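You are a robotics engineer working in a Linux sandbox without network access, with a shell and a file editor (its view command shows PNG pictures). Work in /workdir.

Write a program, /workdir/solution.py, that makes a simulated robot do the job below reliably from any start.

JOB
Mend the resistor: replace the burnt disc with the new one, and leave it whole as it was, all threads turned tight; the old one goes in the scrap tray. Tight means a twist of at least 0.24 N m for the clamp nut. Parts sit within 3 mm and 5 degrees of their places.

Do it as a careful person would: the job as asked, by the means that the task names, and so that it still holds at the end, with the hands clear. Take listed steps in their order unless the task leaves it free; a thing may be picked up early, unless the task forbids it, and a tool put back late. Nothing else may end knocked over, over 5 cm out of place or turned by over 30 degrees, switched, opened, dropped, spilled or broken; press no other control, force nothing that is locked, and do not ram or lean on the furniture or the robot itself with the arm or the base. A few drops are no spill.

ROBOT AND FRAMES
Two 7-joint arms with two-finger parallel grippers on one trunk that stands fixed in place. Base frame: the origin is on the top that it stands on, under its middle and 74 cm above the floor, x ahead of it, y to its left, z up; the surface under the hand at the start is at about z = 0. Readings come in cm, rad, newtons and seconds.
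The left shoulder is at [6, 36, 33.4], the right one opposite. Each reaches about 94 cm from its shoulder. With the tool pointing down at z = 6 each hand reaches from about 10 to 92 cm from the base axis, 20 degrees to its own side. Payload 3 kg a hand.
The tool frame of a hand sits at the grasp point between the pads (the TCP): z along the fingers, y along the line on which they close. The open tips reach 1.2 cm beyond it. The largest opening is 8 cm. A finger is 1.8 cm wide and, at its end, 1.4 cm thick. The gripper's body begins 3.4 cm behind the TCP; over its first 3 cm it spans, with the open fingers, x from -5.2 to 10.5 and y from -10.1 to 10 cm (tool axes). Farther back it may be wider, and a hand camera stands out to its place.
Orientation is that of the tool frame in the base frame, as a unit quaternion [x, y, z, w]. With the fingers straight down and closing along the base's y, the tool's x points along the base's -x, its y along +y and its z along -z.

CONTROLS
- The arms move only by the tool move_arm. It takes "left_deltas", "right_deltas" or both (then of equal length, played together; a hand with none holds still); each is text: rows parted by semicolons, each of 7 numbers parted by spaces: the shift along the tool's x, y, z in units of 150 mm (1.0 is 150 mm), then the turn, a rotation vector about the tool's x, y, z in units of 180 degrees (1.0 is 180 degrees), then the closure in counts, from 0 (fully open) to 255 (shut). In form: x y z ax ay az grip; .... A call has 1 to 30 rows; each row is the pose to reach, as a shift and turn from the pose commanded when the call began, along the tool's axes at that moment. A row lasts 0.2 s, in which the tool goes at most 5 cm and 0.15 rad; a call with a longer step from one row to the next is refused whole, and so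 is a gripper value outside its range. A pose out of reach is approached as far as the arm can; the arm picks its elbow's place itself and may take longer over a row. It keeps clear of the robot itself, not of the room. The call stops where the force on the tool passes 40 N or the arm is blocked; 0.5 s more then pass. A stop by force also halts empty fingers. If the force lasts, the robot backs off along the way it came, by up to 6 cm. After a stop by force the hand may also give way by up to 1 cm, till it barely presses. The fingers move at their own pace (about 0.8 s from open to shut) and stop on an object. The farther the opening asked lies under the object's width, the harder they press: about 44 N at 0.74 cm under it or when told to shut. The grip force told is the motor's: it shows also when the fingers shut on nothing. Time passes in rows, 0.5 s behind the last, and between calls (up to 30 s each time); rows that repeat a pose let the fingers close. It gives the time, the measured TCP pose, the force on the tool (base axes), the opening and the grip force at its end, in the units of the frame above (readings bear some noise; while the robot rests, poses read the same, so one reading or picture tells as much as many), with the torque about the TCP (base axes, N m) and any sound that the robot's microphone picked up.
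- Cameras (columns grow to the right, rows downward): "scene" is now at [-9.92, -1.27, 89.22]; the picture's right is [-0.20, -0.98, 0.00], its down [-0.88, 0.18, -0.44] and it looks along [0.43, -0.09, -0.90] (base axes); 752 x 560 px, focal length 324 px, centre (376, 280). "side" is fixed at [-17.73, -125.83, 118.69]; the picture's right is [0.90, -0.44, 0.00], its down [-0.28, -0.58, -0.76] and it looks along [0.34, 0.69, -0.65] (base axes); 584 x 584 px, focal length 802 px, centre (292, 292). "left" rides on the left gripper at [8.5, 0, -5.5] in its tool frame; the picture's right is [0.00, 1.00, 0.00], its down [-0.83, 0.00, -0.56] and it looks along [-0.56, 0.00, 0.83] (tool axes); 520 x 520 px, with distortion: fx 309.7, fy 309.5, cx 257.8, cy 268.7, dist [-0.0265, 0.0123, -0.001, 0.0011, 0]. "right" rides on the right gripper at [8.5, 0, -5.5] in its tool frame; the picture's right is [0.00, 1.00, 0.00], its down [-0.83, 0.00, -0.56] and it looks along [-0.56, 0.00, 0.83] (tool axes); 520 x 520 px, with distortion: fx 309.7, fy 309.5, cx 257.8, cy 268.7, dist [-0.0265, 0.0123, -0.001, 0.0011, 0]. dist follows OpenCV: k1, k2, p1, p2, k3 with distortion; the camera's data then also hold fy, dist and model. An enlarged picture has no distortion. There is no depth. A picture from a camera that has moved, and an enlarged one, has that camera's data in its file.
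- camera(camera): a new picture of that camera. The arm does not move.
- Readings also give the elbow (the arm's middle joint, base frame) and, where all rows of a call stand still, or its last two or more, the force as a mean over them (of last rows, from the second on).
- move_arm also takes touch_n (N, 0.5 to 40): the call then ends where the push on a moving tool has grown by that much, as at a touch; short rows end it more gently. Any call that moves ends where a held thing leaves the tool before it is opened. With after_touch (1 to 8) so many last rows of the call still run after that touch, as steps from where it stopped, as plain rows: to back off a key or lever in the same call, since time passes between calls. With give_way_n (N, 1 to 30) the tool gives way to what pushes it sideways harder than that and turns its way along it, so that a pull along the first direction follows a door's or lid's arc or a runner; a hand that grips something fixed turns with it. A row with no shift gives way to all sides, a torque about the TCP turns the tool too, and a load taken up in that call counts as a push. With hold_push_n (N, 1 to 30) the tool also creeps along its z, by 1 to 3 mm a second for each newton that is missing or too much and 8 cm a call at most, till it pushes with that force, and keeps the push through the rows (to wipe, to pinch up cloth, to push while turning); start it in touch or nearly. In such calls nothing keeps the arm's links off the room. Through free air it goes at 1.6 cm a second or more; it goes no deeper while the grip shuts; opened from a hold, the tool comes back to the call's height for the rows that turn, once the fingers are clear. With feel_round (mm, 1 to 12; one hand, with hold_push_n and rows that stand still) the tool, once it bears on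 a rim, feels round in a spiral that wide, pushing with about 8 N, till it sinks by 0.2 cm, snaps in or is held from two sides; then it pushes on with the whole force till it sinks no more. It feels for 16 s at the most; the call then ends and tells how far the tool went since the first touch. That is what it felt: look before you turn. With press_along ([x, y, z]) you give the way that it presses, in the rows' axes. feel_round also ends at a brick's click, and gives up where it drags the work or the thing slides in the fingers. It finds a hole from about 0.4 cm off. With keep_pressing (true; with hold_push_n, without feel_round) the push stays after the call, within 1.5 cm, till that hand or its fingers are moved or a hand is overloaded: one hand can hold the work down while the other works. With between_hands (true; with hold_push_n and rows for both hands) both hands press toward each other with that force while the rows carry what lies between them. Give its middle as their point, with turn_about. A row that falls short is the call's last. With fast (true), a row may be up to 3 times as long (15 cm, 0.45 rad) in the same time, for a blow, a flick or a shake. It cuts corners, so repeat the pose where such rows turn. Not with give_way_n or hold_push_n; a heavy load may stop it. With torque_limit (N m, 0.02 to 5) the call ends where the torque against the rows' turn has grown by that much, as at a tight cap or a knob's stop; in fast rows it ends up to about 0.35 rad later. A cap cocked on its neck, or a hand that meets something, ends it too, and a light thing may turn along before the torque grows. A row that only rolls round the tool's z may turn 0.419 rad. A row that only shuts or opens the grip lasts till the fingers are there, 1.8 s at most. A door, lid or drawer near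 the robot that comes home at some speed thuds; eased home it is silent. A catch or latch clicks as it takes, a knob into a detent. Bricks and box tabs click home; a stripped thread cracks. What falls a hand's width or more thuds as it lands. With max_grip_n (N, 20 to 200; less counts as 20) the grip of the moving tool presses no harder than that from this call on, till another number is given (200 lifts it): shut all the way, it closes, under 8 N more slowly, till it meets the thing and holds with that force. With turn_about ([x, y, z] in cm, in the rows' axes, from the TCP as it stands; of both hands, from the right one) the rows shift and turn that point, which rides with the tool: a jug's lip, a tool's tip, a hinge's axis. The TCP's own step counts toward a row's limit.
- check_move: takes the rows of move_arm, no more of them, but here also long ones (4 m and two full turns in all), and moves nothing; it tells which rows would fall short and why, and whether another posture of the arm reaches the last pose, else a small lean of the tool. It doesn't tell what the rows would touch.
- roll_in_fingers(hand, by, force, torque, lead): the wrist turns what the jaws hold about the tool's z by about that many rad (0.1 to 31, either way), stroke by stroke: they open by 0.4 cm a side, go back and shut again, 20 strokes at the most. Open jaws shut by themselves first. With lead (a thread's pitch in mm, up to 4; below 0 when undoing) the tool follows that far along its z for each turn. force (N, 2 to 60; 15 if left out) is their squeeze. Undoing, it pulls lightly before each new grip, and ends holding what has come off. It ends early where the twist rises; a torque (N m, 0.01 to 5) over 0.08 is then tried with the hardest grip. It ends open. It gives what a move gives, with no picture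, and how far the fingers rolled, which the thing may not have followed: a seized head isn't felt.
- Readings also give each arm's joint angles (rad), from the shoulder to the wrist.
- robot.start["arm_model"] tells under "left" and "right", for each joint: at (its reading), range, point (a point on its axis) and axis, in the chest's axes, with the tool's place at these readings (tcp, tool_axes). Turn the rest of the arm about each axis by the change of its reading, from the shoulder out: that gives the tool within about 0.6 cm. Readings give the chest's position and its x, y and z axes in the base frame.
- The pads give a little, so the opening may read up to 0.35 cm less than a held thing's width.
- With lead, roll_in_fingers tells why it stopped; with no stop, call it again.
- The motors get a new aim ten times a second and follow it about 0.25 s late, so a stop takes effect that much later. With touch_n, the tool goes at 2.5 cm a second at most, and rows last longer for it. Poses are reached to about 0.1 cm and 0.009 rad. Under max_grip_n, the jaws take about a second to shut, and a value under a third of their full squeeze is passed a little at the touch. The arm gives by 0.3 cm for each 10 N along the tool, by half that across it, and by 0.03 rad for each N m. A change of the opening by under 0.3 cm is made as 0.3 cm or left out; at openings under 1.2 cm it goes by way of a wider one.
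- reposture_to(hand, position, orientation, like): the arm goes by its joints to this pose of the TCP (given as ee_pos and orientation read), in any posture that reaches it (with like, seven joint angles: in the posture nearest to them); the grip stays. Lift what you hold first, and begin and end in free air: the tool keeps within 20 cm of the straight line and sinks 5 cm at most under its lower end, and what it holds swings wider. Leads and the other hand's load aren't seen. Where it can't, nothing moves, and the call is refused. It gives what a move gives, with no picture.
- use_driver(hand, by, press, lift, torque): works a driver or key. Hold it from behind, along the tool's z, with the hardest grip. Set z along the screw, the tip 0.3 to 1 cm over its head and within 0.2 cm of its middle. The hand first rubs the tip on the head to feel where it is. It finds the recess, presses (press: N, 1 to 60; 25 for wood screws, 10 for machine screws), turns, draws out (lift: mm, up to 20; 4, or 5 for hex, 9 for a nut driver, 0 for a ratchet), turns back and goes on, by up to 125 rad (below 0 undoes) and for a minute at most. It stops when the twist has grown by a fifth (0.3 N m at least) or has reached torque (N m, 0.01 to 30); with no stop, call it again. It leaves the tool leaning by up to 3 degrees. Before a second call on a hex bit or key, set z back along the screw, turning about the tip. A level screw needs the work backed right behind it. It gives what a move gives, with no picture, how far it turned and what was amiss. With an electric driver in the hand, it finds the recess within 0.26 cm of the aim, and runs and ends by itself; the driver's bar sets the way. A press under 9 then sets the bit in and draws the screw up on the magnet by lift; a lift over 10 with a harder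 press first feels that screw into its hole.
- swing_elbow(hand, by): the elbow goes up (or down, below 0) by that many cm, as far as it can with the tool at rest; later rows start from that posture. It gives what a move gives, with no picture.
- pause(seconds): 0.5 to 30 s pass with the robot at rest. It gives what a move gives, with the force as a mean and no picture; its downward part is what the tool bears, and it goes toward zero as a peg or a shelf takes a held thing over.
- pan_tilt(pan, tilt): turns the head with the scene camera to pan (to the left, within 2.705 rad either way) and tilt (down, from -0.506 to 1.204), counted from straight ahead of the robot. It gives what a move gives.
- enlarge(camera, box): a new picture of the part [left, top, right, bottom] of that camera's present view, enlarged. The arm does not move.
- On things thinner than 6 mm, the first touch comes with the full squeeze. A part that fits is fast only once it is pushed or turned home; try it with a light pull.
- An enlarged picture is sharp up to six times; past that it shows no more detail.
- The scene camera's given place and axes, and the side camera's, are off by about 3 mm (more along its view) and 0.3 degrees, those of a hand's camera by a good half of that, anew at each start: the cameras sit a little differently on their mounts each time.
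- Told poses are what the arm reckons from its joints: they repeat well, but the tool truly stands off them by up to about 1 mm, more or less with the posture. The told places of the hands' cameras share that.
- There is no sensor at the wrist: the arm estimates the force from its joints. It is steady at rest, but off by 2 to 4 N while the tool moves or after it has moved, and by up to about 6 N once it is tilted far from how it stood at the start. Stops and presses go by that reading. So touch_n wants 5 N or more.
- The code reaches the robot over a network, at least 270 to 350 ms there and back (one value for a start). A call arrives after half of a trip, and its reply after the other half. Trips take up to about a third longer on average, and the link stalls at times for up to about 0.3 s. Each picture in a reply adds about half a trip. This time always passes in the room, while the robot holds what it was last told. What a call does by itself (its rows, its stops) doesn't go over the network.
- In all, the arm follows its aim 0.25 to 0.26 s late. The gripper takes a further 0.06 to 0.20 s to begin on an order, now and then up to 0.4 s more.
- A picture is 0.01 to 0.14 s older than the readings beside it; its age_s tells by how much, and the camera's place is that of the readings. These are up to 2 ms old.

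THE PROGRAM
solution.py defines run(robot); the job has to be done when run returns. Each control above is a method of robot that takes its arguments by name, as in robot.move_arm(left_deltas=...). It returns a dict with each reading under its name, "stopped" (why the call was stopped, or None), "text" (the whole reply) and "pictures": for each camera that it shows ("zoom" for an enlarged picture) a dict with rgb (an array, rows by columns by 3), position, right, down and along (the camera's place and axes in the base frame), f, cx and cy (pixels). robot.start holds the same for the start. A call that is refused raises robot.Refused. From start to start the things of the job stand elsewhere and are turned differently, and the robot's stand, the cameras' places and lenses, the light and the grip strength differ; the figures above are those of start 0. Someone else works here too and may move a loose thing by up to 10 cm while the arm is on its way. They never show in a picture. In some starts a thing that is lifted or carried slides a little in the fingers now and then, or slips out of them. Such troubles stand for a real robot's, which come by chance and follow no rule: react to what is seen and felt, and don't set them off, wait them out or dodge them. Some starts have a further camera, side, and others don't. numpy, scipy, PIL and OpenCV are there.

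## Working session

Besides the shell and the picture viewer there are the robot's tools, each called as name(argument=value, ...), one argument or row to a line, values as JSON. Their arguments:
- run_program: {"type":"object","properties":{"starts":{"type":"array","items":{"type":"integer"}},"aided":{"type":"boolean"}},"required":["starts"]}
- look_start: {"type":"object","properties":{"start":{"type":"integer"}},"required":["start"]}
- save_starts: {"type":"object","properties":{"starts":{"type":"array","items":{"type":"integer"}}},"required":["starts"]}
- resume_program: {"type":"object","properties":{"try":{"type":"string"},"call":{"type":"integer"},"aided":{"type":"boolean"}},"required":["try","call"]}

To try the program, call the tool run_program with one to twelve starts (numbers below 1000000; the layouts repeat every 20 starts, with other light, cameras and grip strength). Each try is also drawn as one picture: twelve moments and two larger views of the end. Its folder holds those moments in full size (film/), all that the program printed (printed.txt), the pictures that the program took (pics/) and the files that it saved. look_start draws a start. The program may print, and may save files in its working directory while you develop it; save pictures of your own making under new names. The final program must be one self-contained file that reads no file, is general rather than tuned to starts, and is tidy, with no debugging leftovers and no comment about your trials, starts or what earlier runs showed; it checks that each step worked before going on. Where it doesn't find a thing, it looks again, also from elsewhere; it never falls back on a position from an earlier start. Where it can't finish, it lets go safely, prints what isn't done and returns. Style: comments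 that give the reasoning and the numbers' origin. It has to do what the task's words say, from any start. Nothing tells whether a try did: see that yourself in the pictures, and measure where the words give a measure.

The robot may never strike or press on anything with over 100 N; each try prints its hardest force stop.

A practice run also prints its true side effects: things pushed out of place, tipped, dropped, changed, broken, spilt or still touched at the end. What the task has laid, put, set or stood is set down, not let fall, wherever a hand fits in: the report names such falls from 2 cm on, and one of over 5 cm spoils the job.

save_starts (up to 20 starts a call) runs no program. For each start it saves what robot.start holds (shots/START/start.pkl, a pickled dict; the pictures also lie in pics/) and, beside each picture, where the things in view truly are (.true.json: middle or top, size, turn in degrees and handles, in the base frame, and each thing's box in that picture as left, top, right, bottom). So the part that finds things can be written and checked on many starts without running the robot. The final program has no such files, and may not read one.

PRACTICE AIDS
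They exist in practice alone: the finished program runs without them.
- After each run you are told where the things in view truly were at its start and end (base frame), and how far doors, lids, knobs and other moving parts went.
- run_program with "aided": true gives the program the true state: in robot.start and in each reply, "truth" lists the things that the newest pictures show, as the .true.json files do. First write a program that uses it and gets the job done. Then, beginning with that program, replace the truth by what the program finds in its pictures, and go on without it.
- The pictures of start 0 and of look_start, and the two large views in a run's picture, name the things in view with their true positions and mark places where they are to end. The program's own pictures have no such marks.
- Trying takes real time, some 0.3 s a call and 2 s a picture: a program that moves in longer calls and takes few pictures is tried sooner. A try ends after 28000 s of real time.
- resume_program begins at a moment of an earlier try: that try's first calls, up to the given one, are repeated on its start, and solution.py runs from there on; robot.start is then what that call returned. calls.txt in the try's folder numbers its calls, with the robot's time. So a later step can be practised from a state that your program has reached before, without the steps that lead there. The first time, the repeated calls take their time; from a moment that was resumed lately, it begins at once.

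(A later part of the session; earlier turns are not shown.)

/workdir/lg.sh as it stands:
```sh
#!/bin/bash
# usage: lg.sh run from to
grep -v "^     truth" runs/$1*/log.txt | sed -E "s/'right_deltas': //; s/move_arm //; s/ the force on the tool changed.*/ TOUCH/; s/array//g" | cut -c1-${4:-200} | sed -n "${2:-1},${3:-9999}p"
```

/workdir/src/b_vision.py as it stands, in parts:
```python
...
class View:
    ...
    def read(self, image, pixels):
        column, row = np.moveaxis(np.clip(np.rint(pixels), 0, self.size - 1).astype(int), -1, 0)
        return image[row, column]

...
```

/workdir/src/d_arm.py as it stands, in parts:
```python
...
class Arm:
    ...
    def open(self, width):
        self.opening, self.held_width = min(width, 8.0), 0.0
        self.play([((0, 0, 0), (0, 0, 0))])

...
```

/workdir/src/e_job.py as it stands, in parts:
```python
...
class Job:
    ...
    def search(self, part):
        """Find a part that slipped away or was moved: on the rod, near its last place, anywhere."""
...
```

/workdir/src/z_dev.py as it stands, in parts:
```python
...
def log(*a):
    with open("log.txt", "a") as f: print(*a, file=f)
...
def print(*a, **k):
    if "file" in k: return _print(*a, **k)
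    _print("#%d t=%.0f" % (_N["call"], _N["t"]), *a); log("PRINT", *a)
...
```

run_program(
  starts=[0,1,2,3,4,5,6,7],
  aided=true,
)

```text
start 0: the program ran to its end; ended at 711 s after 259 calls; force stops 0; side effects: none; picture: runs/018_start0/film.png
truly, at the start (base frame, cm): blue disc middle [31.0, -5.5, 6.1], turned -90.0 degrees; cooling fin middle [31.0, -5.5, 7.9], turned -90.0 degrees; new disc middle [33.5, 28.3, 1.5], turned 18.0 degrees; cooling fin middle [31.0, -5.5, 11.5], turned -90.0 degrees; blue disc middle [31.0, -5.5, 13.3], turned -90.0 degrees; brass pressure plate middle [31.0, -5.5, 15.0], turned -90.0 degrees; clamp nut middle [31.0, -5.5, 16.5], turned -90.0 degrees; burnt disc middle [31.0, -5.5, 9.7], turned -90.0 degrees; pulse scrap top [33.0, -34.5, 0.4], turned -90.0 degrees; leaflet middle [58.9, -15.3, 13.3], turned -86.0 degrees; scrap tray middle [33.0, -34.5, 1.5], turned -90.0 degrees
truly, at the end (base frame, cm): blue disc middle [30.7, -5.7, 6.1], turned -95.0 degrees; cooling fin middle [30.7, -5.7, 7.9], turned -95.0 degrees; new disc middle [30.7, -5.8, 9.7], turned 13.0 degrees; cooling fin middle [30.7, -5.8, 11.5], turned -154.0 degrees; blue disc middle [30.7, -5.7, 13.3], turned -93.0 degrees; brass pressure plate middle [30.7, -5.7, 15.0], turned -95.0 degrees; clamp nut middle [30.7, -5.7, 16.5], turned -165.0 degrees; burnt disc middle [32.9, -34.7, 1.5], turned -149.0 degrees; pulse scrap top [33.0, -34.5, 0.4], turned -90.0 degrees
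#165 t=350 Setback: the pressure plate is not where it was.
#259 t=711 The resistor is mended, and the burnt disc is in the scrap tray.
#259 t=711 end

start 1: the program ran to its end; ended at 28 s after 12 calls; force stops 0; side effects: none; picture: runs/018_start1/film.png
truly, at the start (base frame, cm): blue disc middle [31.0, -10.5, 6.1], turned -90.0 degrees; cooling fin middle [31.0, -10.5, 7.9], turned -90.0 degrees; new disc middle [20.8, 7.2, 1.5], turned -10.0 degrees; cooling fin middle [31.0, -10.5, 11.5], turned -90.0 degrees; blue disc middle [31.0, -10.5, 13.3], turned -90.0 degrees; brass pressure plate middle [31.0, -10.5, 15.0], turned -90.0 degrees; clamp nut middle [31.0, -10.5, 16.5], turned -90.0 degrees; burnt disc middle [31.0, -10.5, 9.7], turned -90.0 degrees; pulse scrap top [33.0, -39.5, 0.4], turned -90.0 degrees; leaflet middle [54.8, -6.7, 13.3], turned -91.0 degrees; scrap tray middle [33.0, -39.5, 1.5], turned -90.0 degrees
truly, at the end (base frame, cm): blue disc middle [31.0, -10.5, 6.1], turned -90.0 degrees; cooling fin middle [31.0, -10.5, 7.9], turned -90.0 degrees; new disc middle [20.8, 7.2, 1.5], turned -10.0 degrees; cooling fin middle [31.0, -10.5, 11.5], turned -90.0 degrees; blue disc middle [31.0, -10.5, 13.3], turned -90.0 degrees; brass pressure plate middle [31.0, -10.5, 15.0], turned -90.0 degrees; clamp nut middle [31.0, -10.5, 16.5], turned -90.0 degrees; burnt disc middle [31.0, -10.5, 9.7], turned -90.0 degrees; pulse scrap top [33.0, -39.5, 0.4], turned -90.0 degrees
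#12 t=28 Stopped: the hand cannot get at the rod. Not done: the new disc is not on the rod.
#12 t=28 end

start 2: the program ran to its end; ended at 185 s after 73 calls; force stops 0; side effects: none; picture: runs/018_start2/film.png
truly, at the start (base frame, cm): blue disc middle [26.0, -5.5, 6.1], turned -90.0 degrees; cooling fin middle [26.0, -5.5, 7.9], turned -90.0 degrees; new disc middle [19.2, 22.8, 1.5], turned 30.0 degrees; cooling fin middle [26.0, -5.5, 11.5], turned -90.0 degrees; blue disc middle [26.0, -5.5, 13.3], turned -90.0 degrees; brass pressure plate middle [26.0, -5.5, 15.0], turned -90.0 degrees; clamp nut middle [26.0, -5.5, 16.5], turned -90.0 degrees; burnt disc middle [26.0, -5.5, 9.7], turned -90.0 degrees; pulse scrap top [28.0, -34.5, 0.4], turned -90.0 degrees; leaflet middle [52.5, -15.7, 13.3], turned -76.0 degrees; scrap tray middle [28.0, -34.5, 1.5], turned -90.0 degrees
truly, at the end (base frame, cm): blue disc middle [26.0, -5.5, 6.1], turned -90.0 degrees; cooling fin middle [26.0, -5.5, 7.9], turned -90.0 degrees; new disc middle [19.2, 22.8, 1.5], turned 30.0 degrees; cooling fin middle [26.0, -5.5, 11.5], turned -90.0 degrees; blue disc middle [26.0, -5.5, 13.3], turned -90.0 degrees; brass pressure plate middle [47.0, 21.5, 0.6], turned 90.0 degrees; clamp nut middle [38.0, 21.6, 1.0], turned 56.0 degrees; burnt disc middle [26.0, -5.5, 9.7], turned -90.0 degrees; pulse scrap top [28.0, -34.5, 0.4], turned -90.0 degrees
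#73 t=185 Stopped: the hand cannot get at the rod. Not done: the pressure plate is not on the rod; the clamp nut is not on the rod; the new disc is not on the rod.
#73 t=185 end

start 3: the program ran to its end; ended at 661 s after 251 calls; force stops 0; side effects: none; picture: runs/018_start3/film.png
truly, at the start (base frame, cm): blue disc middle [31.0, -5.5, 6.1], turned -90.0 degrees; cooling fin middle [31.0, -5.5, 7.9], turned -90.0 degrees; new disc middle [22.0, 13.3, 1.5], turned -30.0 degrees; cooling fin middle [31.0, -5.5, 11.5], turned -90.0 degrees; blue disc middle [31.0, -5.5, 13.3], turned -90.0 degrees; brass pressure plate middle [31.0, -5.5, 15.0], turned -90.0 degrees; clamp nut middle [31.0, -5.5, 16.5], turned -90.0 degrees; burnt disc middle [31.0, -5.5, 9.7], turned -90.0 degrees; pulse scrap top [33.0, -34.5, 0.4], turned -90.0 degrees; leaflet middle [56.2, -4.7, 13.3], turned -94.0 degrees; scrap tray middle [33.0, -34.5, 1.5], turned -90.0 degrees; resistor foot middle [31.0, -5.5, 8.5], turned -90.0 degrees
truly, at the end (base frame, cm): blue disc middle [30.5, -5.6, 6.1], turned -99.0 degrees; cooling fin middle [30.5, -5.6, 7.9], turned -99.0 degrees; new disc middle [30.4, -5.6, 9.7], turned -44.0 degrees; cooling fin middle [30.4, -5.6, 11.5], turned -99.0 degrees; blue disc middle [30.4, -5.5, 13.3], turned -132.0 degrees; brass pressure plate middle [30.4, -5.6, 15.0], turned -100.0 degrees; clamp nut middle [30.4, -5.6, 16.5], turned -10.0 degrees; burnt disc middle [32.5, -34.4, 1.5], turned -85.0 degrees; pulse scrap top [33.0, -34.5, 0.4], turned -90.0 degrees
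#251 t=661 The resistor is mended, and the burnt disc is in the scrap tray.
#251 t=661 end

start 4: the program ran to its end; ended at 244 s after 117 calls; force stops 0; side effects: none; picture: runs/018_start4/film.png
truly, at the start (base frame, cm): blue disc middle [31.0, -0.5, 6.1], turned -90.0 degrees; cooling fin middle [31.0, -0.5, 7.9], turned -90.0 degrees; new disc middle [26.2, 24.8, 1.5], turned -33.0 degrees; cooling fin middle [31.0, -0.5, 11.5], turned -90.0 degrees; blue disc middle [31.0, -0.5, 13.3], turned -90.0 degrees; brass pressure plate middle [31.0, -0.5, 15.0], turned -90.0 degrees; clamp nut middle [31.0, -0.5, 16.5], turned -90.0 degrees; burnt disc middle [31.0, -0.5, 9.7], turned -90.0 degrees; pulse scrap top [33.0, -29.5, 0.4], turned -90.0 degrees; leaflet middle [55.8, 1.8, 13.3], turned -86.0 degrees; scrap tray middle [33.0, -29.5, 1.5], turned -90.0 degrees
truly, at the end (base frame, cm): blue disc middle [31.0, -0.5, 6.1], turned -90.0 degrees; cooling fin middle [31.0, -0.5, 7.9], turned -90.0 degrees; new disc middle [26.2, 24.8, 1.5], turned -33.0 degrees; cooling fin middle [12.9, 14.6, 0.7], turned -45.0 degrees; blue disc middle [36.9, 17.7, 1.1], turned -57.0 degrees; brass pressure plate middle [48.9, -27.6, 0.6], turned 105.0 degrees; clamp nut middle [22.1, 8.6, 1.0], turned -81.0 degrees; burnt disc middle [31.0, -0.5, 9.7], turned -90.0 degrees; pulse scrap top [33.0, -29.5, 0.4], turned -90.0 degrees; spares dish middle [26.2, 24.8, 0.8], turned -123.0 degrees; resistor foot middle [31.0, -0.5, 8.5], turned -90.0 degrees
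#101 t=227 Setback: the arm fell short of a pose.
#103 t=229 Setback: the arm fell short of a pose.
#105 t=232 Setback: the arm fell short of a pose.
#107 t=234 Setback: the arm fell short of a pose.
#109 t=236 Setback: the arm fell short of a pose.
#111 t=238 Setback: the arm fell short of a pose.
#113 t=240 Setback: the arm fell short of a pose.
#115 t=242 Setback: the arm fell short of a pose.
#117 t=244 The hand could not be cleared: the arm fell short of a pose.
#117 t=244 Stopped: a step failed 8 times. Not done: the upper fin is not on the rod; the top disc is not on the rod; the pressure plate is not on the rod; the clamp nut is not on the rod; the new disc is not on the rod.
#117 t=244 end

start 5: the program ran to its end; ended at 2127 s after 501 calls; force stops 1, the hardest at 47 N; side effects: pulse foot was pushed out of place; picture: runs/018_start5/film.png
truly, at the start (base frame, cm): blue disc middle [31.0, -0.5, 6.1], turned -90.0 degrees; cooling fin middle [31.0, -0.5, 7.9], turned -90.0 degrees; new disc middle [27.9, 29.7, 1.5], turned 11.0 degrees; cooling fin middle [31.0, -0.5, 11.5], turned -90.0 degrees; blue disc middle [31.0, -0.5, 13.3], turned -90.0 degrees; brass pressure plate middle [31.0, -0.5, 15.0], turned -90.0 degrees; clamp nut middle [31.0, -0.5, 16.5], turned -90.0 degrees; burnt disc middle [31.0, -0.5, 9.7], turned -90.0 degrees; pulse scrap top [33.0, -29.5, 0.4], turned -90.0 degrees; leaflet middle [57.2, -1.4, 13.3], turned -79.0 degrees; scrap tray middle [33.0, -29.5, 1.5], turned -90.0 degrees
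truly, at the end (base frame, cm): blue disc middle [22.6, -1.9, 6.1], turned 56.0 degrees; cooling fin middle [22.6, -1.9, 7.9], turned 56.0 degrees; new disc middle [22.7, -1.9, 9.7], turned 158.0 degrees; cooling fin middle [22.7, -1.8, 11.5], turned 66.0 degrees; blue disc middle [22.7, -1.8, 13.3], turned 58.0 degrees; brass pressure plate middle [22.6, -1.8, 15.0], turned 161.0 degrees; clamp nut middle [22.6, -1.9, 16.5], turned 2.0 degrees; burnt disc middle [32.9, -29.5, 1.5], turned -90.0 degrees; pulse scrap top [33.0, -29.5, 0.4], turned -90.0 degrees
#92 t=208 Setback: the part slipped out of the fingers.
#188 t=384 Setback: the pressure plate is not yet on the rod.
#275 t=726 Setback: the nut did not come tight.
#309 t=955 Setback: the nut did not come tight.
#336 t=1098 Setback: the arm fell short of a pose.
#370 t=1301 Setback: the nut did not come tight.
#404 t=1523 Setback: the nut did not come tight.
#430 t=1686 Setback: the arm was stopped (stopped in row 9 (right hand): the force on the tool passed its limit at 47 N (the readings are from after the stop); the commanded pose is now the measured one).
#464 t=1893 Setback: the nut did not come tight.
#498 t=2118 Setback: the nut did not come tight.
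#501 t=2127 Stopped: a step failed 8 times. Not done: the nut may not be tight.
#501 t=2127 end

start 6: the program ran to its end; ended at 1207 s after 323 calls; force stops 0; side effects: none; picture: runs/018_start6/film.png
truly, at the start (base frame, cm): blue disc middle [31.0, 4.5, 6.1], turned -90.0 degrees; cooling fin middle [31.0, 4.5, 7.9], turned -90.0 degrees; new disc middle [42.2, 25.6, 1.5], turned 34.0 degrees; cooling fin middle [31.0, 4.5, 11.5], turned -90.0 degrees; blue disc middle [31.0, 4.5, 13.3], turned -90.0 degrees; brass pressure plate middle [31.0, 4.5, 15.0], turned -90.0 degrees; clamp nut middle [31.0, 4.5, 16.5], turned -90.0 degrees; burnt disc middle [31.0, 4.5, 9.7], turned -90.0 degrees; pulse scrap top [33.0, -24.5, 0.4], turned -90.0 degrees; leaflet middle [55.5, -7.3, 13.3], turned -97.0 degrees; spares dish middle [42.2, 25.6, 0.8], turned -56.0 degrees
truly, at the end (base frame, cm): blue disc middle [29.3, 4.3, 6.1], turned -146.0 degrees; cooling fin middle [29.3, 4.3, 7.9], turned -146.0 degrees; new disc middle [29.3, 4.3, 9.7], turned -8.0 degrees; cooling fin middle [29.3, 4.3, 11.5], turned 153.0 degrees; blue disc middle [29.2, 4.3, 13.3], turned -147.0 degrees; brass pressure plate middle [29.3, 4.3, 15.0], turned -115.0 degrees; clamp nut middle [29.3, 4.3, 16.5], turned 13.0 degrees; burnt disc middle [33.1, -25.0, 1.5], turned -74.0 degrees; pulse scrap top [33.0, -24.5, 0.4], turned -90.0 degrees
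#250 t=712 Setback: the nut did not come tight.
#284 t=943 Setback: the nut did not come tight.
#323 t=1207 The resistor is mended, and the burnt disc is in the scrap tray.
#323 t=1207 end

start 7: the program ran to its end; ended at 283 s after 119 calls; force stops 0; side effects: none; picture: runs/018_start7/film.png
truly, at the start (base frame, cm): blue disc middle [26.0, -0.5, 6.1], turned -90.0 degrees; cooling fin middle [26.0, -0.5, 7.9], turned -90.0 degrees; new disc middle [23.2, 16.5, 1.5], turned -25.0 degrees; cooling fin middle [26.0, -0.5, 11.5], turned -90.0 degrees; blue disc middle [26.0, -0.5, 13.3], turned -90.0 degrees; brass pressure plate middle [26.0, -0.5, 15.0], turned -90.0 degrees; clamp nut middle [26.0, -0.5, 16.5], turned -90.0 degrees; burnt disc middle [26.0, -0.5, 9.7], turned -90.0 degrees; pulse scrap top [28.0, -29.5, 0.4], turned -90.0 degrees; leaflet middle [51.6, -3.3, 13.3], turned -105.0 degrees; scrap tray middle [28.0, -29.5, 1.5], turned -90.0 degrees
truly, at the end (base frame, cm): blue disc middle [26.0, -0.5, 6.1], turned -90.0 degrees; cooling fin middle [26.0, -0.5, 7.9], turned -90.0 degrees; new disc middle [23.2, 16.5, 1.5], turned -25.0 degrees; cooling fin middle [25.9, 32.5, 0.7], turned -90.0 degrees; blue disc middle [41.0, 26.4, 1.1], turned -105.0 degrees; brass pressure plate middle [32.0, 26.6, 0.6], turned -90.0 degrees; clamp nut middle [38.0, 17.6, 1.0], turned 177.0 degrees; burnt disc middle [44.0, 35.5, 1.1], turned 105.0 degrees; pulse scrap top [28.0, -29.5, 0.4], turned -90.0 degrees
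#119 t=283 Stopped: the hand cannot get at the tray. Not done: the burnt disc is not in the tray; the upper fin is not on the rod; the top disc is not on the rod; the pressure plate is not on the rod; the clamp nut is not on the rod; the new disc is not on the rod.
#119 t=283 end
```

```bash
cd /workdir && ./lg.sh 018_start0 1 9999 330 | awk '/mount\(clamp/{f=1} f' | sed -E 's/ j\[[^]]*\]//' | cut -c1-330; grep -A1 -E "^  #(19[0-9]|2[0-9][0-9]) " runs/018_start0/log.txt | grep truth | sed -E 's/.*clamp nut ([^;]*);.*/\1/' | tr '\n' ' ' | cut -c1-3000
```

```text
mount(clamp nut)
pose_at_rod(clamp nut, 15.6)
   pose_at_rod -> Pose(point=([30.98, -5.55, 17.25]), yaw=np.float64(-10.366318077216135), lean=0.0)
  #190 400.9 {'23 rows'} p[35.52, 1.52, 22.51] F[-1.0, 1.4, 0.4] Tz 0.02 w3.32  
  #191 404.8 {'15 rows'} p[29.79, -7.23, 22.52] F[-0.4, 2.8, 0.0] Tz 0.0 w3.32  
measure_rod()
  #192 enlarge {'camera': 'right', 'box': [151, 118, 362, 329]}
     fits [([30.917, -5.499, 0.014], np.float64(0.73)), ([30.715, -6.068, 0.001], np.float64(0.31))]
     refine [30.953, -5.545, 0.0] [0.0, 0.0, 1.0] 0.89
   rod [30.953, -5.545, 0.0]
measure_grip(clamp nut)
  #193 enlarge {'camera': 'right', 'box': [165, 291, 351, 476]}
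     fits [([29.728, -7.206, 20.945], np.float64(0.97)), ([29.723, -7.202, 20.945], np.float64(0.95))]
     refine [29.726, -7.197, 20.951] [0.001, 0.001, 1.0] 0.95
   measure_grip -> (([-0.01, -0.06,  1.58]), np.float64(-0.20513126397146864))
  #194 407.1 {'1 rows'} p[31.09, -5.47, 21.21] F[0.1, 1.8, -0.7] Tz 0.06 w3.3  
  #195 408.2 {'1 rows'} p[30.92, -5.62, 19.04] F[0.0, 1.5, 0.0] Tz 0.03 w3.3  
  #196 409.3 {'1 rows'} p[31.04, -5.61, 19.06] F[0.4, 0.8, 0.0] Tz 0.02 w3.3  
  #197 410.4 {'1 rows'} p[31.06, -5.52, 19.05] F[-1.1, 1.7, -0.7] Tz 0.08 w3.3  
  #198 411.4 {'1 rows'} p[31.0, -5.64, 19.13] F[-1.0, 1.5, -1.3] Tz 0.17 w3.3  
start_thread(fn)
  #199 414.1 {'9 rows', 'touch_n': 6.0} p[30.99, -5.49, 17.98] F[0.8, 0.7, 0.8] Tz 0.06 w3.3 stopped in row 8 (right hand): TOUCH
  #200 419.3 {'22 rows', 'hold_push_n': 5} p[31.0, -5.57, 17.95] F[0.6, -0.7, 4.9] Tz 0.25 w3.3  
holds_fast()
  #201 421.6 {'7 rows', 'touch_n': 7.0} p[31.0, -5.57, 17.95] F[0.7, 2.1, -3.2] Tz 0.14 w3.3 stopped in row 7 (right hand): TOUCH
   holds_fast -> True
   start_thread -> True
  #202 423.1 {'1 rows'} p[30.88, -5.57, 17.92] F[-0.9, 2.2, -0.1] Tz 0.18 w4.7  
tighten()
  #203 425.7 {'8 rows'} p[30.94, -5.59, 17.99] F[0.7, -0.5, -0.8] Tz -0.04 w4.2  
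  #204 426.7 {'1 rows'} p[30.93, -5.57, 17.87] F[1.1, 1.9, 0.5] Tz -0.03 w4.2  
  #205 428.4 {'1 rows'} p[30.97, -5.56, 17.88] F[3.9, 1.9, 0.6] Tz -0.06 w3.18  
  #206 433.3 {'14 rows', 'torque_limit': 0.45} p[30.93, -5.54, 17.78] F[2.5, 1.7, -1.3] Tz 0.18 w3.18  
  #207 437.1 {'14 rows'} p[30.87, -5.56, 17.9] F[0.2, 1.6, -0.1] Tz 0.06 w4.18  
  #208 438.2 {'1 rows'} p[30.98, -5.57, 17.78] F[-0.2, 1.2, -1.4] Tz 0.06 w4.18  
  #209 439.5 {'1 rows'} p[30.93, -5.54, 17.79] F[-2.2, 2.3, -0.7] Tz 0.06 w3.18  
  #210 443.9 {'14 rows', 'torque_limit': 0.45} p[30.98, -5.55, 17.7] F[0.4, 0.5, 0.3] Tz 0.17 w3.18  
  #211 448.5 {'14 rows'} p[30.99, -5.51, 17.82] F[-0.4, 0.7, 0.2] Tz 0.12 w4.18  
  #212 449.7 {'1 rows'} p[30.99, -5.61, 17.74] F[-1.2, 1.0, -0.7] Tz 0.15 w4.18  
  #213 451.6 {'1 rows'} p[30.91, -5.57, 17.71] F[-3.0, 2.5, 0.2] Tz 0.07 w3.18  
  #214 455.8 {'14 rows', 'torque_limit': 0.45} p[31.02, -5.74, 17.62] F[1.6, -2.4, -0.9] Tz -0.13 w3.18  
  #215 460.1 {'14 rows'} p[30.99, -5.53, 17.76] F[1.0, 1.2, 0.8] Tz 0.07 w4.18  
  #216 461.1 {'1 rows'} p[30.95, -5.54, 17.65] F[0.1, 0.6, -0.6] Tz 0.01 w4.18  
  #217 462.6 {'1 rows'} p[30.99, -5.67, 17.66] F[3.9, -3.0, -0.1] Tz 0.0 w3.18  
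  #218 467.9 {'14 rows', 'torque_limit': 0.45} p[30.95, -5.67, 17.57] F[3.0, -1.9, -0.8] Tz 0.11 w3.18  
  #219 472.1 {'14 rows'} p[30.91, -5.58, 17.62] F[-1.6, 0.8, 0.5] Tz 0.15 w4.28  
  #220 473.2 {'1 rows'} p[30.91, -5.56, 17.52] F[0.0, 1.8, 0.4] Tz 0.08 w4.28  
  #221 474.5 {'1 rows'} p[31.0, -5.59, 17.5] F[0.4, -2.0, 0.4] Tz 0.14 w3.18  
  #222 478.1 {'14 rows', 'torque_limit': 0.45} p[30.93, -5.6, 17.41] F[-3.3, -3.2, -0.7] Tz 0.13 w3.18  
  #223 482.0 {'14 rows'} p[30.92, -5.53, 17.57] F[-0.5, -0.2, 0.3] Tz 0.13 w4.28  
  #224 483.1 {'1 rows'} p[31.04, -5.56, 17.44] F[-0.7, 1.3, -0.6] Tz 0.07 w4.28  
  #225 485.0 {'1 rows'} p[31.06, -5.57, 17.45] F[3.3, 0.5, -0.5] Tz 0.07 w3.18  
  #226 489.0 {'14 rows', 'torque_limit': 0.45} p[30.91, -5.58, 17.37] F[-3.2, 2.6, -0.4] Tz 0.19 w3.18  
  #227 492.9 {'14 rows'} p[30.94, -5.6, 17.42] F[1.0, 1.1, -1.1] Tz -0.03 w4.28  
  #228 494.0 {'1 rows'} p[30.96, -5.49, 17.33] F[0.2, 0.9, 0.4] Tz 0.05 w4.28  
  #229 495.9 {'1 rows'} p[31.07, -5.55, 17.31] F[3.0, -0.7, 0.3] Tz 0.01 w3.18  
  #230 499.2 {'8 rows', 'torque_limit': 0.45} p[30.93, -5.68, 17.31] F[-4.2, -4.8, 2.2] Tz 0.11 w3.18  
  #231 502.7 {'8 rows'} p[30.97, -5.48, 17.36] F[0.5, 1.0, -0.9] Tz -0.07 w4.28  
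  #232 503.8 {'1 rows'} p[30.97, -5.61, 17.26] F[-0.2, 1.0, -1.4] Tz -0.07 w4.28  
  #233 529.7 roll_in_fingers {'hand': 'right', 'by': 6.283185307179586, 'force': 20, 'lead': 1.25} p[30.9, -5.68, 17.17] F[-0.1, 1.1, -0.8] Tz 0.09 w5.18 it turns too hard, or the strokes slip, at about 0.49 N m ['fingers rolled: 3.072', 'strokes: 4']
  #234 531.6 {'4 rows'} p[30.91, -5.67, 17.17] F[0.0, 0.5, -0.8] Tz 0.06 w4.18  
  #235 532.7 {'1 rows'} p[30.95, -5.59, 17.3] F[0.1, 1.6, 0.3] Tz 0.15 w4.18  
  #236 555.7 roll_in_fingers {'hand': 'right', 'by': 6.283185307179586, 'force': 20, 'lead': 1.25} p[30.92, -5.63, 17.25] F[-0.4, 1.3, -1.7] Tz 0.07 w5.16 it turns too hard, or the strokes slip, at about 0.60 N m ['fingers rolled: 1.03', 'strokes: 3']
  #237 557.1 {'2 rows'} p[30.92, -5.63, 17.25] F[0.1, 0.1, -0.2] Tz 0.08 w4.26  
  #238 558.2 {'1 rows'} p[30.94, -5.5, 17.23] F[0.8, 0.0, 0.4] Tz 0.06 w4.26  
  #239 590.0 roll_in_fingers {'hand': 'right', 'by': 6.283185307179586, 'force': 20, 'lead': 1.25} p[30.85, -5.71, 17.19] F[0.5, 0.1, -1.0] Tz 0.05 w5.08 it turns too hard, or the strokes slip, at about 0.84 N m ['fingers rolled: 1.693', 'strokes: 4']
  #240 591.7 {'3 rows'} p[30.83, -5.69, 17.19] F[0.2, 1.0, -1.1] Tz 0.14 w4.18  
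  #241 592.7 {'1 rows'} p[31.02, -5.55, 17.28] F[1.1, 1.0, 0.6] Tz 0.06 w4.18  
  #242 613.5 roll_in_fingers {'hand': 'right', 'by': 6.283185307179586, 'force': 20, 'lead': 1.25} p[30.99, -5.52, 17.17] F[0.6, 1.6, 0.5] Tz 0.06 w4.98 it turns too hard, or the strokes slip, at about 0.78 N m ['fingers rolled: 0.035', 'strokes: 3']
  #243 615.0 {'2 rows'} p[30.99, -5.52, 17.17] F[-0.3, 0.9, -0.2] Tz 0.06 w4.18  
  #244 616.0 {'1 rows'} p[30.99, -5.54, 17.32] F[0.0, 0.9, -0.8] Tz 0.09 w4.18  
  #245 636.6 roll_in_fingers {'hand': 'right', 'by': 6.283185307179586, 'force': 20, 'lead': 1.25} p[30.91, -5.55, 17.24] F[-0.5, 0.5, -0.6] Tz 0.04 w4.96 it turns too hard, or the strokes slip, at about 0.69 N m ['fingers rolled: 0.14', 'strokes: 3']
  #246 638.1 {'2 rows'} p[30.91, -5.55, 17.23] F[-1.0, 1.2, 0.8] Tz 0.1 w4.24  
  #247 639.2 {'1 rows'} p[30.91, -5.55, 17.22] F[-1.0, 1.1, 0.8] Tz 0.11 w4.24  
  #248 659.4 roll_in_fingers {'hand': 'right', 'by': 6.283185307179586, 'force': 20, 'lead': 1.25} p[30.91, -5.59, 17.2] F[0.5, 0.8, 1.0] Tz 0.04 w4.98 it turns too hard, or the strokes slip, at about 0.75 N m ['fingers rolled: 0.035', 'strokes: 3']
  #249 660.9 {'2 rows'} p[30.92, -5.59, 17.2] F[-0.9, 1.1, -0.4] Tz 0.03 w4.28  
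  #250 662.0 {'1 rows'} p[30.91, -5.59, 17.2] F[-0.9, 1.0, -0.5] Tz 0.04 w4.28  
  #251 682.2 roll_in_fingers {'hand': 'right', 'by': 6.283185307179586, 'force': 20, 'lead': 1.25} p[30.92, -5.55, 17.2] F[0.1, 2.2, 0.2] Tz 0.22 w4.98 it turns too hard, or the strokes slip, at about 0.78 N m ['fingers rolled: 0.017', 'strokes: 3']
  #252 683.7 {'2 rows'} p[30.92, -5.55, 17.2] F[0.0, 2.2, 0.1] Tz 0.2 w4.28  
  #253 684.7 {'1 rows'} p[30.92, -5.55, 17.19] F[0.1, 1.2, -0.8] Tz 0.13 w4.28  
  #254 700.0 roll_in_fingers {'hand': 'right', 'by': 0.75, 'force': 20, 'lead': 1.25, 'torque': 0.4} p[31.01, -5.7, 17.18] F[0.6, 0.6, -0.6] Tz 0.05 w4.96 the twist at the wrist rose to the torque asked for ['fingers rolled: 0.559', 'strokes: 2']
  #255 701.6 {'1 rows'} p[31.01, -5.7, 17.18] F[0.6, 0.6, -0.6] Tz 0.04 w4.66  
  #256 702.8 {'2 rows'} p[30.99, -5.68, 22.56] F[-1.0, 0.7, -0.1] Tz 0.11 w4.66  
measure_rod()
  #257 enlarge {'camera': 'right', 'box': [147, 174, 363, 391]}
     fits [([30.698, -5.746, 0.004], np.float64(0.91)), ([29.763, -5.881, 0.003], np.float64(0.31))]
     refine [30.692, -5.738, -0.0] [0.0, 0.0, 1.0] 0.38
   rod [30.698, -5.746, 0.0]
  #258 709.1 {'23 rows'} p[35.43, -48.28, 41.46] F[-1.3, 1.4, -0.6] Tz 0.22 w4.66  
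  #259 710.8 {'4 rows'} p[35.97, -53.95, 43.96] F[-0.4, 0.9, 0.7] Tz 0.03 w4.66  
PRINT The resistor is mended, and the burnt disc is in the scrap tray.
PRINT end
[35.5, 1.6, 21.8] 140.0 t0 [29.8, -7.2, 21.8] -113.0 t0 [29.8, -7.2, 21.8] -113.0 t0 [29.8, -7.2, 21.8] -113.0 t0 [31.1, -5.5, 20.5] -113.0 t0 [30.9, -5.6, 18.3] -114.0 t0 [31.0, -5.6, 18.4] -114.0 t0 [31.0, -5.5, 18.4] -113.0 t0 [31.0, -5.6, 18.4] -114.0 t0 [31.0, -5.5, 17.3] -114.0 t0 [31.0, -5.5, 17.2] 86.0 t0 [31.0, -5.5, 17.2] 86.0 t0 [31.0, -5.5, 17.2] 86.0 t0 [31.0, -5.5, 17.2] 86.0 t0 [31.0, -5.5, 17.2] 86.0 t0 [31.0, -5.5, 17.2] 86.0 t0 [30.9, -5.5, 17.1] 159.0 t0 [30.9, -5.5, 17.1] 159.0 t0 [30.9, -5.5, 17.1] 159.0 t0 [30.9, -5.5, 17.1] 159.0 t0 [30.9, -5.5, 17.0] -129.0 t0 [30.9, -5.5, 17.0] -129.0 t0 [30.9, -5.5, 17.0] -129.0 t0 [31.0, -5.5, 17.0] -128.0 t0 [31.0, -5.7, 16.9] -56.0 t0 [31.0, -5.7, 16.9] -56.0 t0 [31.0, -5.7, 16.9] -56.0 t0 [31.0, -5.7, 16.9] -56.0 t0 [31.0, -5.7, 16.8] 16.0 t0 [31.0, -5.7, 16.8] 16.0 t0 [31.0, -5.7, 16.8] 16.0 t0 [31.0, -5.7, 16.8] 16.0 t0 [31.0, -5.7, 16.7] 88.0 t0 [31.0, -5.7, 16.7] 88.0 t0 [31.0, -5.7, 16.7] 88.0 t0 [31.0, -5.7, 16.7] 88.0 t0 [31.0, -5.7, 16.6] 160.0 t0 [31.0, -5.7, 16.6] 160.0 t0 [31.0, -5.7, 16.6] 160.0 t0 [31.0, -5.7, 16.6] 160.0 t0 [31.0, -5.5, 16.6] 2.0 t1 [30.9, -5.7, 16.6] 2.0 t0 [30.9, -5.7, 16.6] 2.0 t0 [30.9, -5.7, 16.5] -150.0 t0 [30.9, -5.7, 16.5] -150.0 t0 [30.9, -5.7, 16.5] -150.0 t0 [30.9, -5.7, 16.5] -156.0 t0 [30.9, -5.7, 16.5] -156.0 t0 [30.9, -5.7, 16.5] -156.0 t0 [30.9, -5.7, 16.5] -165.0 t0 [30.9, -5.7, 16.5] -165.0 t0 [30.9, -5.7, 16.5] -165.0 t0 [30.8, -5.7, 16.5] -165.0 t0 [30.8, -5.7, 16.5] -165.0 t0 [30.8, -5.7, 16.5] -165.0 t0 [30.8, -5.7, 16.5] -162.0 t0 [30.8, -5.7, 16.5] -162.0 t0 [30.8, -5.7, 16.5] -162.0 t0 [30.8,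 -5.7, 16.5] -163.0 t0 [30.8, -5.7, 16.5] -163.0 t0 [30.8, -5.7, 16.5] -163.0 t0 [30.8, -5.7, 16.5] -164.0 t0 [30.8, -5.7, 16.5] -164.0 t0 [30.8, -5.7, 16.5] -164.0 t0 [30.7, -5.7, 16.5] -165.0 t0 [30.7, -5.7, 16.5] -165.0 t0 [30.7, -5.7, 16.5] -165.0 t0 [30.7, -5.7, 16.5] -165.0 t0 [30.7, -5.7, 16.5] -165.0 t0 [30.7, -5.7, 16.5] -165.0 t0 
```

```bash
cd /workdir && cat > /tmp/rf.py <<'EOF'
import sys,re,glob
for run in sys.argv[1:]:
    L=open(glob.glob(f'/workdir/runs/{run}/log.txt')[0]).read().split('\n')
    print('==',run); n=0
    for i,l in enumerate(L):
        if 'roll_in_fingers' in l or ('torque_limit' in l and ('stopped' in l or 'roll_in' in ''.join(L[i:i+8]))):
            t=L[i+1] if L[i+1].startswith('     truth') else ''
            g=lambda name:(re.search(name+r' (\[[^]]*\] \S+)',t) or [0,''])[1]
            l=re.sub(r' j\[[^]]*\]','',l).replace("'hand': 'right', ","").replace("'force': 20, 'lead': 1.25","").replace('6.283185307179586','2pi').replace('roll_in_fingers','')
            print(l[:230],'| nut',g('clamp nut'),'| low',g('blue disc'))
            n+=1
            if n>17: break
EOF
python3 /tmp/rf.py 018_start3 018_start5 018_start6
```

```text
== 018_start3
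  #222 466.3 move_arm {'right_deltas': '9 rows', 'torque_limit': 0.45} p[30.7, -5.47, 17.32] F[-0.4, 0.7, 0.0] Tz -0.1 w3.25   | nut [30.7, -5.4, 16.6] 174.0 | low [30.8, -5.4, 6.1] -85.0
  #225 494.8  {'by': 2pi, } p[30.7, -5.48, 17.24] F[-1.4, 0.6, 0.9] Tz 0.08 w5.08 it turns too hard, or the strokes slip, at about 0.62 N m ['fingers rolled: 2.67', 'strokes: 4'] | nut [30.7, -5.4, 16.5] 30.0 | low [30.8, -5.4, 6.1] -85.0
  #228 519.4  {'by': 2pi, } p[30.74, -5.49, 17.2] F[-0.1, 1.8, -0.2] Tz 0.04 w5.19 it turns too hard, or the strokes slip, at about 0.42 N m ['fingers rolled: 0.454', 'strokes: 3'] | nut [30.7, -5.4, 16.5] 27.0 | low [30.8, -5.4, 6.1] -85.0
  #231 543.7  {'by': 2pi, } p[30.74, -5.47, 17.26] F[0.3, -0.8, -0.7] Tz 0.1 w5.08 it turns too hard, or the strokes slip, at about 0.50 N m ['fingers rolled: 0.663', 'strokes: 3'] | nut [30.7, -5.5, 16.5] 18.0 | low [30.7, -5.4, 6.1] -85.0
  #234 566.9  {'by': 2pi, } p[30.69, -5.47, 17.23] F[-0.5, -0.7, -1.1] Tz 0.12 w5.0 it turns too hard, or the strokes slip, at about 0.69 N m ['fingers rolled: 0.209', 'strokes: 3'] | nut [30.7, -5.5, 16.5] 5.0 | low [30.7, -5.5, 6.1] -86.0
  #237 589.6  {'by': 2pi, } p[30.73, -5.45, 17.15] F[-1.2, 0.0, -0.2] Tz 0.0 w5.13 it turns too hard, or the strokes slip, at about 0.56 N m ['fingers rolled: 0.367', 'strokes: 3'] | nut [30.6, -5.5, 16.5] 2.0 | low [30.6, -5.5, 6.1] -88.0
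  #240 612.8  {'by': 2pi, } p[30.68, -5.46, 17.18] F[-1.1, 0.0, 0.5] Tz -0.02 w5.19 it turns too hard, or the strokes slip, at about 0.50 N m ['fingers rolled: 0.489', 'strokes: 3'] | nut [30.5, -5.5, 16.5] -11.0 | low [30.5, -5.5, 6.1] -99.0
  #243 635.2  {'by': 2pi, } p[30.54, -5.34, 17.22] F[-0.8, -0.2, -0.7] Tz -0.01 w5.08 it turns too hard, or the strokes slip, at about 0.62 N m ['fingers rolled: 0.035', 'strokes: 3'] | nut [30.5, -5.5, 16.5] -11.0 | low [30.5, -5.6, 6.1] -100.0
  #246 649.9  {'by': 0.75, , 'torque': 0.4} p[30.59, -5.4, 17.23] F[-1.0, 1.3, -0.2] Tz 0.03 w5.12 the twist at the wrist rose to the torque asked for ['fingers rolled: 0.017', 'strokes: 2'] | nut [30.4, -5.6, 16.5] -10.0 | low [30.5, -5.6, 6.1] -99.0
== 018_start5
  #251 524.0 move_arm {'right_deltas': '8 rows', 'torque_limit': 0.45} p[30.99, -0.55, 17.31] F[-1.3, -4.6, 1.6] Tz -0.03 w3.2   | nut [31.0, -0.5, 16.6] 44.0 | low [31.0, -0.5, 6.1] -90.0
  #254 553.6  {'by': 2pi, } p[30.9, -0.49, 17.19] F[0.4, -0.4, 0.9] Tz -0.07 w5.18 it turns too hard, or the strokes slip, at about 0.70 N m ['fingers rolled: 3.037', 'strokes: 4'] | nut [31.0, -0.5, 16.5] -108.0 | low [31.0, -0.5, 6.1] -90.0
  #257 577.5  {'by': 2pi, } p[30.97, -0.5, 17.23] F[0.2, 0.4, -0.1] Tz -0.06 w5.12 it turns too hard, or the strokes slip, at about 0.61 N m ['fingers rolled: 0.541', 'strokes: 3'] | nut [31.0, -0.5, 16.5] -109.0 | low [31.0, -0.5, 6.1] -90.0
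  #260 601.4  {'by': 2pi, } p[30.99, -0.42, 17.2] F[-0.6, -1.0, 0.0] Tz -0.08 w5.12 it turns too hard, or the strokes slip, at about 0.81 N m ['fingers rolled: 0.506', 'strokes: 3'] | nut [30.9, -0.5, 16.5] -110.0 | low [30.9, -0.5, 6.1] -92.0
  #263 639.5  {'by': 2pi, } p[30.85, -0.51, 17.12] F[-0.3, 0.2, -0.3] Tz 0.01 w5.12  ['fingers rolled: 6.283', 'strokes: 5'] | nut [30.8, -0.6, 16.5] 69.0 | low [30.8, -0.7, 6.1] 112.0
  #266 665.4  {'by': 2pi, } p[30.81, -0.28, 17.14] F[-1.0, -0.1, -0.1] Tz 0.03 w5.15 it turns too hard, or the strokes slip, at about 0.58 N m ['fingers rolled: 0.663', 'strokes: 3'] | nut [30.5, -0.7, 16.5] 62.0 | low [30.5, -0.7, 6.1] 106.0
  #269 684.8  {'by': 2pi, } p[30.51, -0.74, 17.35] F[-0.7, 0.0, 0.9] Tz -0.16 w5.08 it turns too hard, or the strokes slip, at about 0.45 N m ['fingers rolled: 1.623', 'strokes: 3'] | nut [29.3, -1.0, 16.5] 48.0 | low [29.3, -1.0, 6.1] 91.0
  #272 708.6  {'by': 2pi, } p[30.28, -0.11, 17.16] F[-0.8, -1.1, -0.1] Tz -0.08 w4.98 it turns too hard, or the strokes slip, at about 0.48 N m ['fingers rolled: 0.262', 'strokes: 3'] | nut [29.4, -0.9, 16.5] 46.0 | low [29.4, -0.9, 6.1] 88.0
  #275 726.4  {'by': 0.75, , 'torque': 0.4} p[31.2, -0.03, 17.54] F[-0.4, 0.0, -1.0] Tz -0.16 w4.85 it turns too hard, or the strokes slip, at about 0.34 N m ['fingers rolled: 0.401', 'strokes: 2'] | nut [29.4, -0.9, 16.5] 41.0 | low [29.4, -0.9, 6.1] 83.0
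  #288 776.7  {'by': 2pi, } p[29.41, -0.83, 17.23] F[0.7, 0.2, -0.4] Tz -0.09 w5.18 it turns too hard, or the strokes slip, at about 0.45 N m ['fingers rolled: 1.012', 'strokes: 3'] | nut [29.3, -0.9, 16.5] 32.0 | low [29.2, -0.9, 6.1] 76.0
  #291 820.3  {'by': 2pi, } p[29.08, -0.78, 17.1] F[-0.5, 0.2, -0.2] Tz -0.12 w5.12 it turns too hard, or the strokes slip, at about 0.67 N m ['fingers rolled: 2.286', 'strokes: 6'] | nut [28.9, -0.9, 16.5] -24.0 | low [28.9, -0.9, 6.1] 24.0
  #294 844.0  {'by': 2pi, } p[29.0, -0.56, 17.16] F[-0.3, -1.0, 0.1] Tz -0.2 w5.18 it turns too hard, or the strokes slip, at about 0.48 N m ['fingers rolled: 0.279', 'strokes: 3'] | nut [28.7, -0.9, 16.5] -28.0 | low [28.7, -0.8, 6.1] 20.0
  #297 867.5  {'by': 2pi, } p[29.02, -0.68, 17.2] F[-0.5, 0.2, 0.7] Tz -0.26 w5.12 it turns too hard, or the strokes slip, at about 0.47 N m ['fingers rolled: 0.611', 'strokes: 3'] | nut [28.3, -1.0, 16.5] -39.0 | low [28.3, -0.9, 6.1] 9.0
  #300 891.1  {'by': 2pi, } p[28.68, -0.32, 17.05] F[-0.3, -0.3, 0.2] Tz -0.14 w5.08 it turns too hard, or the strokes slip, at about 0.49 N m ['fingers rolled: 0.314', 'strokes: 3'] | nut [28.0, -1.1, 16.5] -49.0 | low [28.0, -1.1, 6.1] -1.0
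  #303 914.0  {'by': 2pi, } p[28.54, -0.32, 17.09] F[-1.1, -0.1, 0.3] Tz -0.11 w4.98 it turns too hard, or the strokes slip, at about 0.57 N m ['fingers rolled: 0.157', 'strokes: 3'] | nut [27.9, -1.2, 16.5] -51.0 | low [27.9, -1.2, 6.1] -3.0
  #306 939.1  {'by': 2pi, } p[29.07, -0.37, 17.35] F[0.7, -0.1, -0.9] Tz -0.24 w4.95 it turns too hard, or the strokes slip, at about 0.28 N m ['fingers rolled: 0.82', 'strokes: 3'] | nut [27.9, -1.7, 16.5] -62.0 | low [27.9, -1.7, 6.1] -14.0
  #309 955.4  {'by': 0.75, , 'torque': 0.4} p[29.52, -0.07, 17.57] F[-0.6, 0.7, 0.6] Tz -0.26 w4.46 it turns too hard, or the strokes slip, at about 0.38 N m ['fingers rolled: 0.436', 'strokes: 2'] | nut [27.4, -0.8, 16.5] -54.0 | low [27.4, -0.8, 6.1] -6.0
  #322 1004.8  {'by': 2pi, } p[27.48, -0.79, 17.17] F[-0.2, 0.2, 0.6] Tz -0.18 w5.08 it turns too hard, or the strokes slip, at about 0.79 N m ['fingers rolled: 0.14', 'strokes: 3'] | nut [27.4, -0.8, 16.5] -56.0 | low [27.4, -0.8, 6.1] -9.0
== 018_start6
  #226 485.6 move_arm {'right_deltas': '8 rows', 'torque_limit': 0.45} p[30.98, 4.43, 17.32] F[-0.4, -3.1, 2.5] Tz -0.16 w3.18   | nut [31.0, 4.5, 16.6] -100.0 | low [31.0, 4.5, 6.1] -89.0
  #229 522.6  {'by': 2pi, } p[30.95, 4.51, 17.29] F[-0.6, 0.5, -0.1] Tz -0.28 w5.18 it turns too hard, or the strokes slip, at about 0.73 N m ['fingers rolled: 2.985', 'strokes: 5'] | nut [31.0, 4.5, 16.5] 93.0 | low [31.0, 4.5, 6.1] -89.0
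  #232 546.5  {'by': 2pi, } p[31.0, 4.56, 17.21] F[-0.4, 0.6, 1.2] Tz -0.09 w4.98 it turns too hard, or the strokes slip, at about 0.55 N m ['fingers rolled: 0.384', 'strokes: 3'] | nut [31.0, 4.5, 16.5] 91.0 | low [31.0, 4.5, 6.1] -89.0
  #235 569.4  {'by': 2pi, } p[31.0, 4.57, 17.23] F[-0.7, -0.3, 0.2] Tz -0.02 w5.09 it turns too hard, or the strokes slip, at about 0.61 N m ['fingers rolled: 0.192', 'strokes: 3'] | nut [31.0, 4.5, 16.5] 88.0 | low [31.0, 4.5, 6.1] -90.0
  #238 592.2  {'by': 2pi, } p[30.97, 4.54, 17.21] F[-0.2, -0.2, 0.0] Tz 0.02 w5.09 it turns too hard, or the strokes slip, at about 0.56 N m ['fingers rolled: 0.297', 'strokes: 3'] | nut [30.9, 4.5, 16.5] 80.0 | low [31.0, 4.5, 6.1] -92.0
  #241 645.6  {'by': 2pi, } p[30.79, 4.41, 16.96] F[-1.6, 1.9, 1.1] Tz -0.24 w5.18 it turns too hard, or the strokes slip, at about 0.52 N m ['fingers rolled: 5.271', 'strokes: 7'] | nut [30.7, 4.5, 16.5] -94.0 | low [30.7, 4.5, 6.1] 105.0
  #244 669.6  {'by': 2pi, } p[30.78, 4.55, 17.21] F[-0.1, 0.6, 0.8] Tz -0.19 w5.09 it turns too hard, or the strokes slip, at about 0.50 N m ['fingers rolled: 0.262', 'strokes: 3'] | nut [30.7, 4.5, 16.5] -97.0 | low [30.7, 4.4, 6.1] 102.0
  #247 693.9  {'by': 2pi, } p[30.71, 4.54, 17.21] F[-1.2, -0.6, -0.2] Tz -0.03 w5.19 it turns too hard, or the strokes slip, at about 0.63 N m ['fingers rolled: 0.454', 'strokes: 3'] | nut [30.6, 4.4, 16.5] -108.0 | low [30.5, 4.4, 6.1] 92.0
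  #250 712.3  {'by': 0.75, , 'torque': 0.4} p[30.66, 4.67, 17.22] F[-0.2, 0.3, 0.9] Tz -0.06 w5.09  ['fingers rolled: 0.75', 'strokes: 2'] | nut [30.5, 4.4, 16.5] -110.0 | low [30.4, 4.4, 6.1] 90.0
  #263 765.3  {'by': 2pi, } p[30.42, 4.36, 17.18] F[-1.7, -0.4, 0.7] Tz 0.05 w5.09 it turns too hard, or the strokes slip, at about 0.36 N m ['fingers rolled: 0.873', 'strokes: 3'] | nut [30.5, 4.3, 16.5] -124.0 | low [30.4, 4.3, 6.1] 77.0
  #266 788.1  {'by': 2pi, } p[30.43, 4.34, 17.24] F[-0.6, -0.2, 1.3] Tz -0.02 w4.99 it turns too hard, or the strokes slip, at about 0.52 N m ['fingers rolled: 0.192', 'strokes: 3'] | nut [30.4, 4.3, 16.5] -127.0 | low [30.4, 4.3, 6.1] 73.0
  #269 811.3  {'by': 2pi, } p[30.45, 4.36, 17.18] F[-1.1, -0.3, -0.2] Tz -0.19 w5.09 it turns too hard, or the strokes slip, at about 0.56 N m ['fingers rolled: 0.262', 'strokes: 3'] | nut [30.3, 4.2, 16.5] -133.0 | low [30.3, 4.2, 6.1] 67.0
  #272 834.9  {'by': 2pi, } p[30.45, 4.41, 17.2] F[0.5, -0.2, 0.5] Tz -0.15 w5.19 it turns too hard, or the strokes slip, at about 0.53 N m ['fingers rolled: 0.367', 'strokes: 3'] | nut [30.3, 4.2, 16.5] -137.0 | low [30.3, 4.3, 6.1] 64.0
  #275 860.8  {'by': 2pi, } p[30.22, 4.34, 17.21] F[0.3, -0.2, 1.4] Tz 0.05 w5.2 it turns too hard, or the strokes slip, at about 0.45 N m ['fingers rolled: 1.152', 'strokes: 3'] | nut [30.2, 4.3, 16.5] -138.0 | low [30.1, 4.3, 6.1] 62.0
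  #278 902.0  {'by': 2pi, } p[30.22, 4.44, 17.21] F[0.1, -0.3, 0.7] Tz -0.16 w5.18 it turns too hard, or the strokes slip, at about 0.50 N m ['fingers rolled: 1.309', 'strokes: 6'] | nut [29.7, 4.4, 16.5] 179.0 | low [29.7, 4.5, 6.1] 14.0
  #281 925.0  {'by': 2pi, } p[29.85, 4.74, 17.09] F[-1.1, 0.3, 0.8] Tz -0.12 w5.09 it turns too hard, or the strokes slip, at about 0.85 N m ['fingers rolled: 0.035', 'strokes: 3'] | nut [29.7, 4.4, 16.5] 177.0 | low [29.7, 4.5, 6.1] 11.0
  #284 943.0  {'by': 0.75, , 'torque': 0.4} p[29.99, 4.73, 17.16] F[-0.1, 0.0, 0.9] Tz -0.07 w5.12  ['fingers rolled: 0.75', 'strokes: 2'] | nut [29.7, 4.4, 16.5] 175.0 | low [29.7, 4.4, 6.1] 10.0
  #297 993.1  {'by': 2pi, } p[29.72, 4.44, 17.22] F[-1.0, 0.5, 1.2] Tz -0.24 w5.0 it turns too hard, or the strokes slip, at about 0.58 N m ['fingers rolled: 0.157', 'strokes: 3'] | nut [29.7, 4.4, 16.5] 175.0 | low [29.7, 4.4, 6.1] 9.0
```

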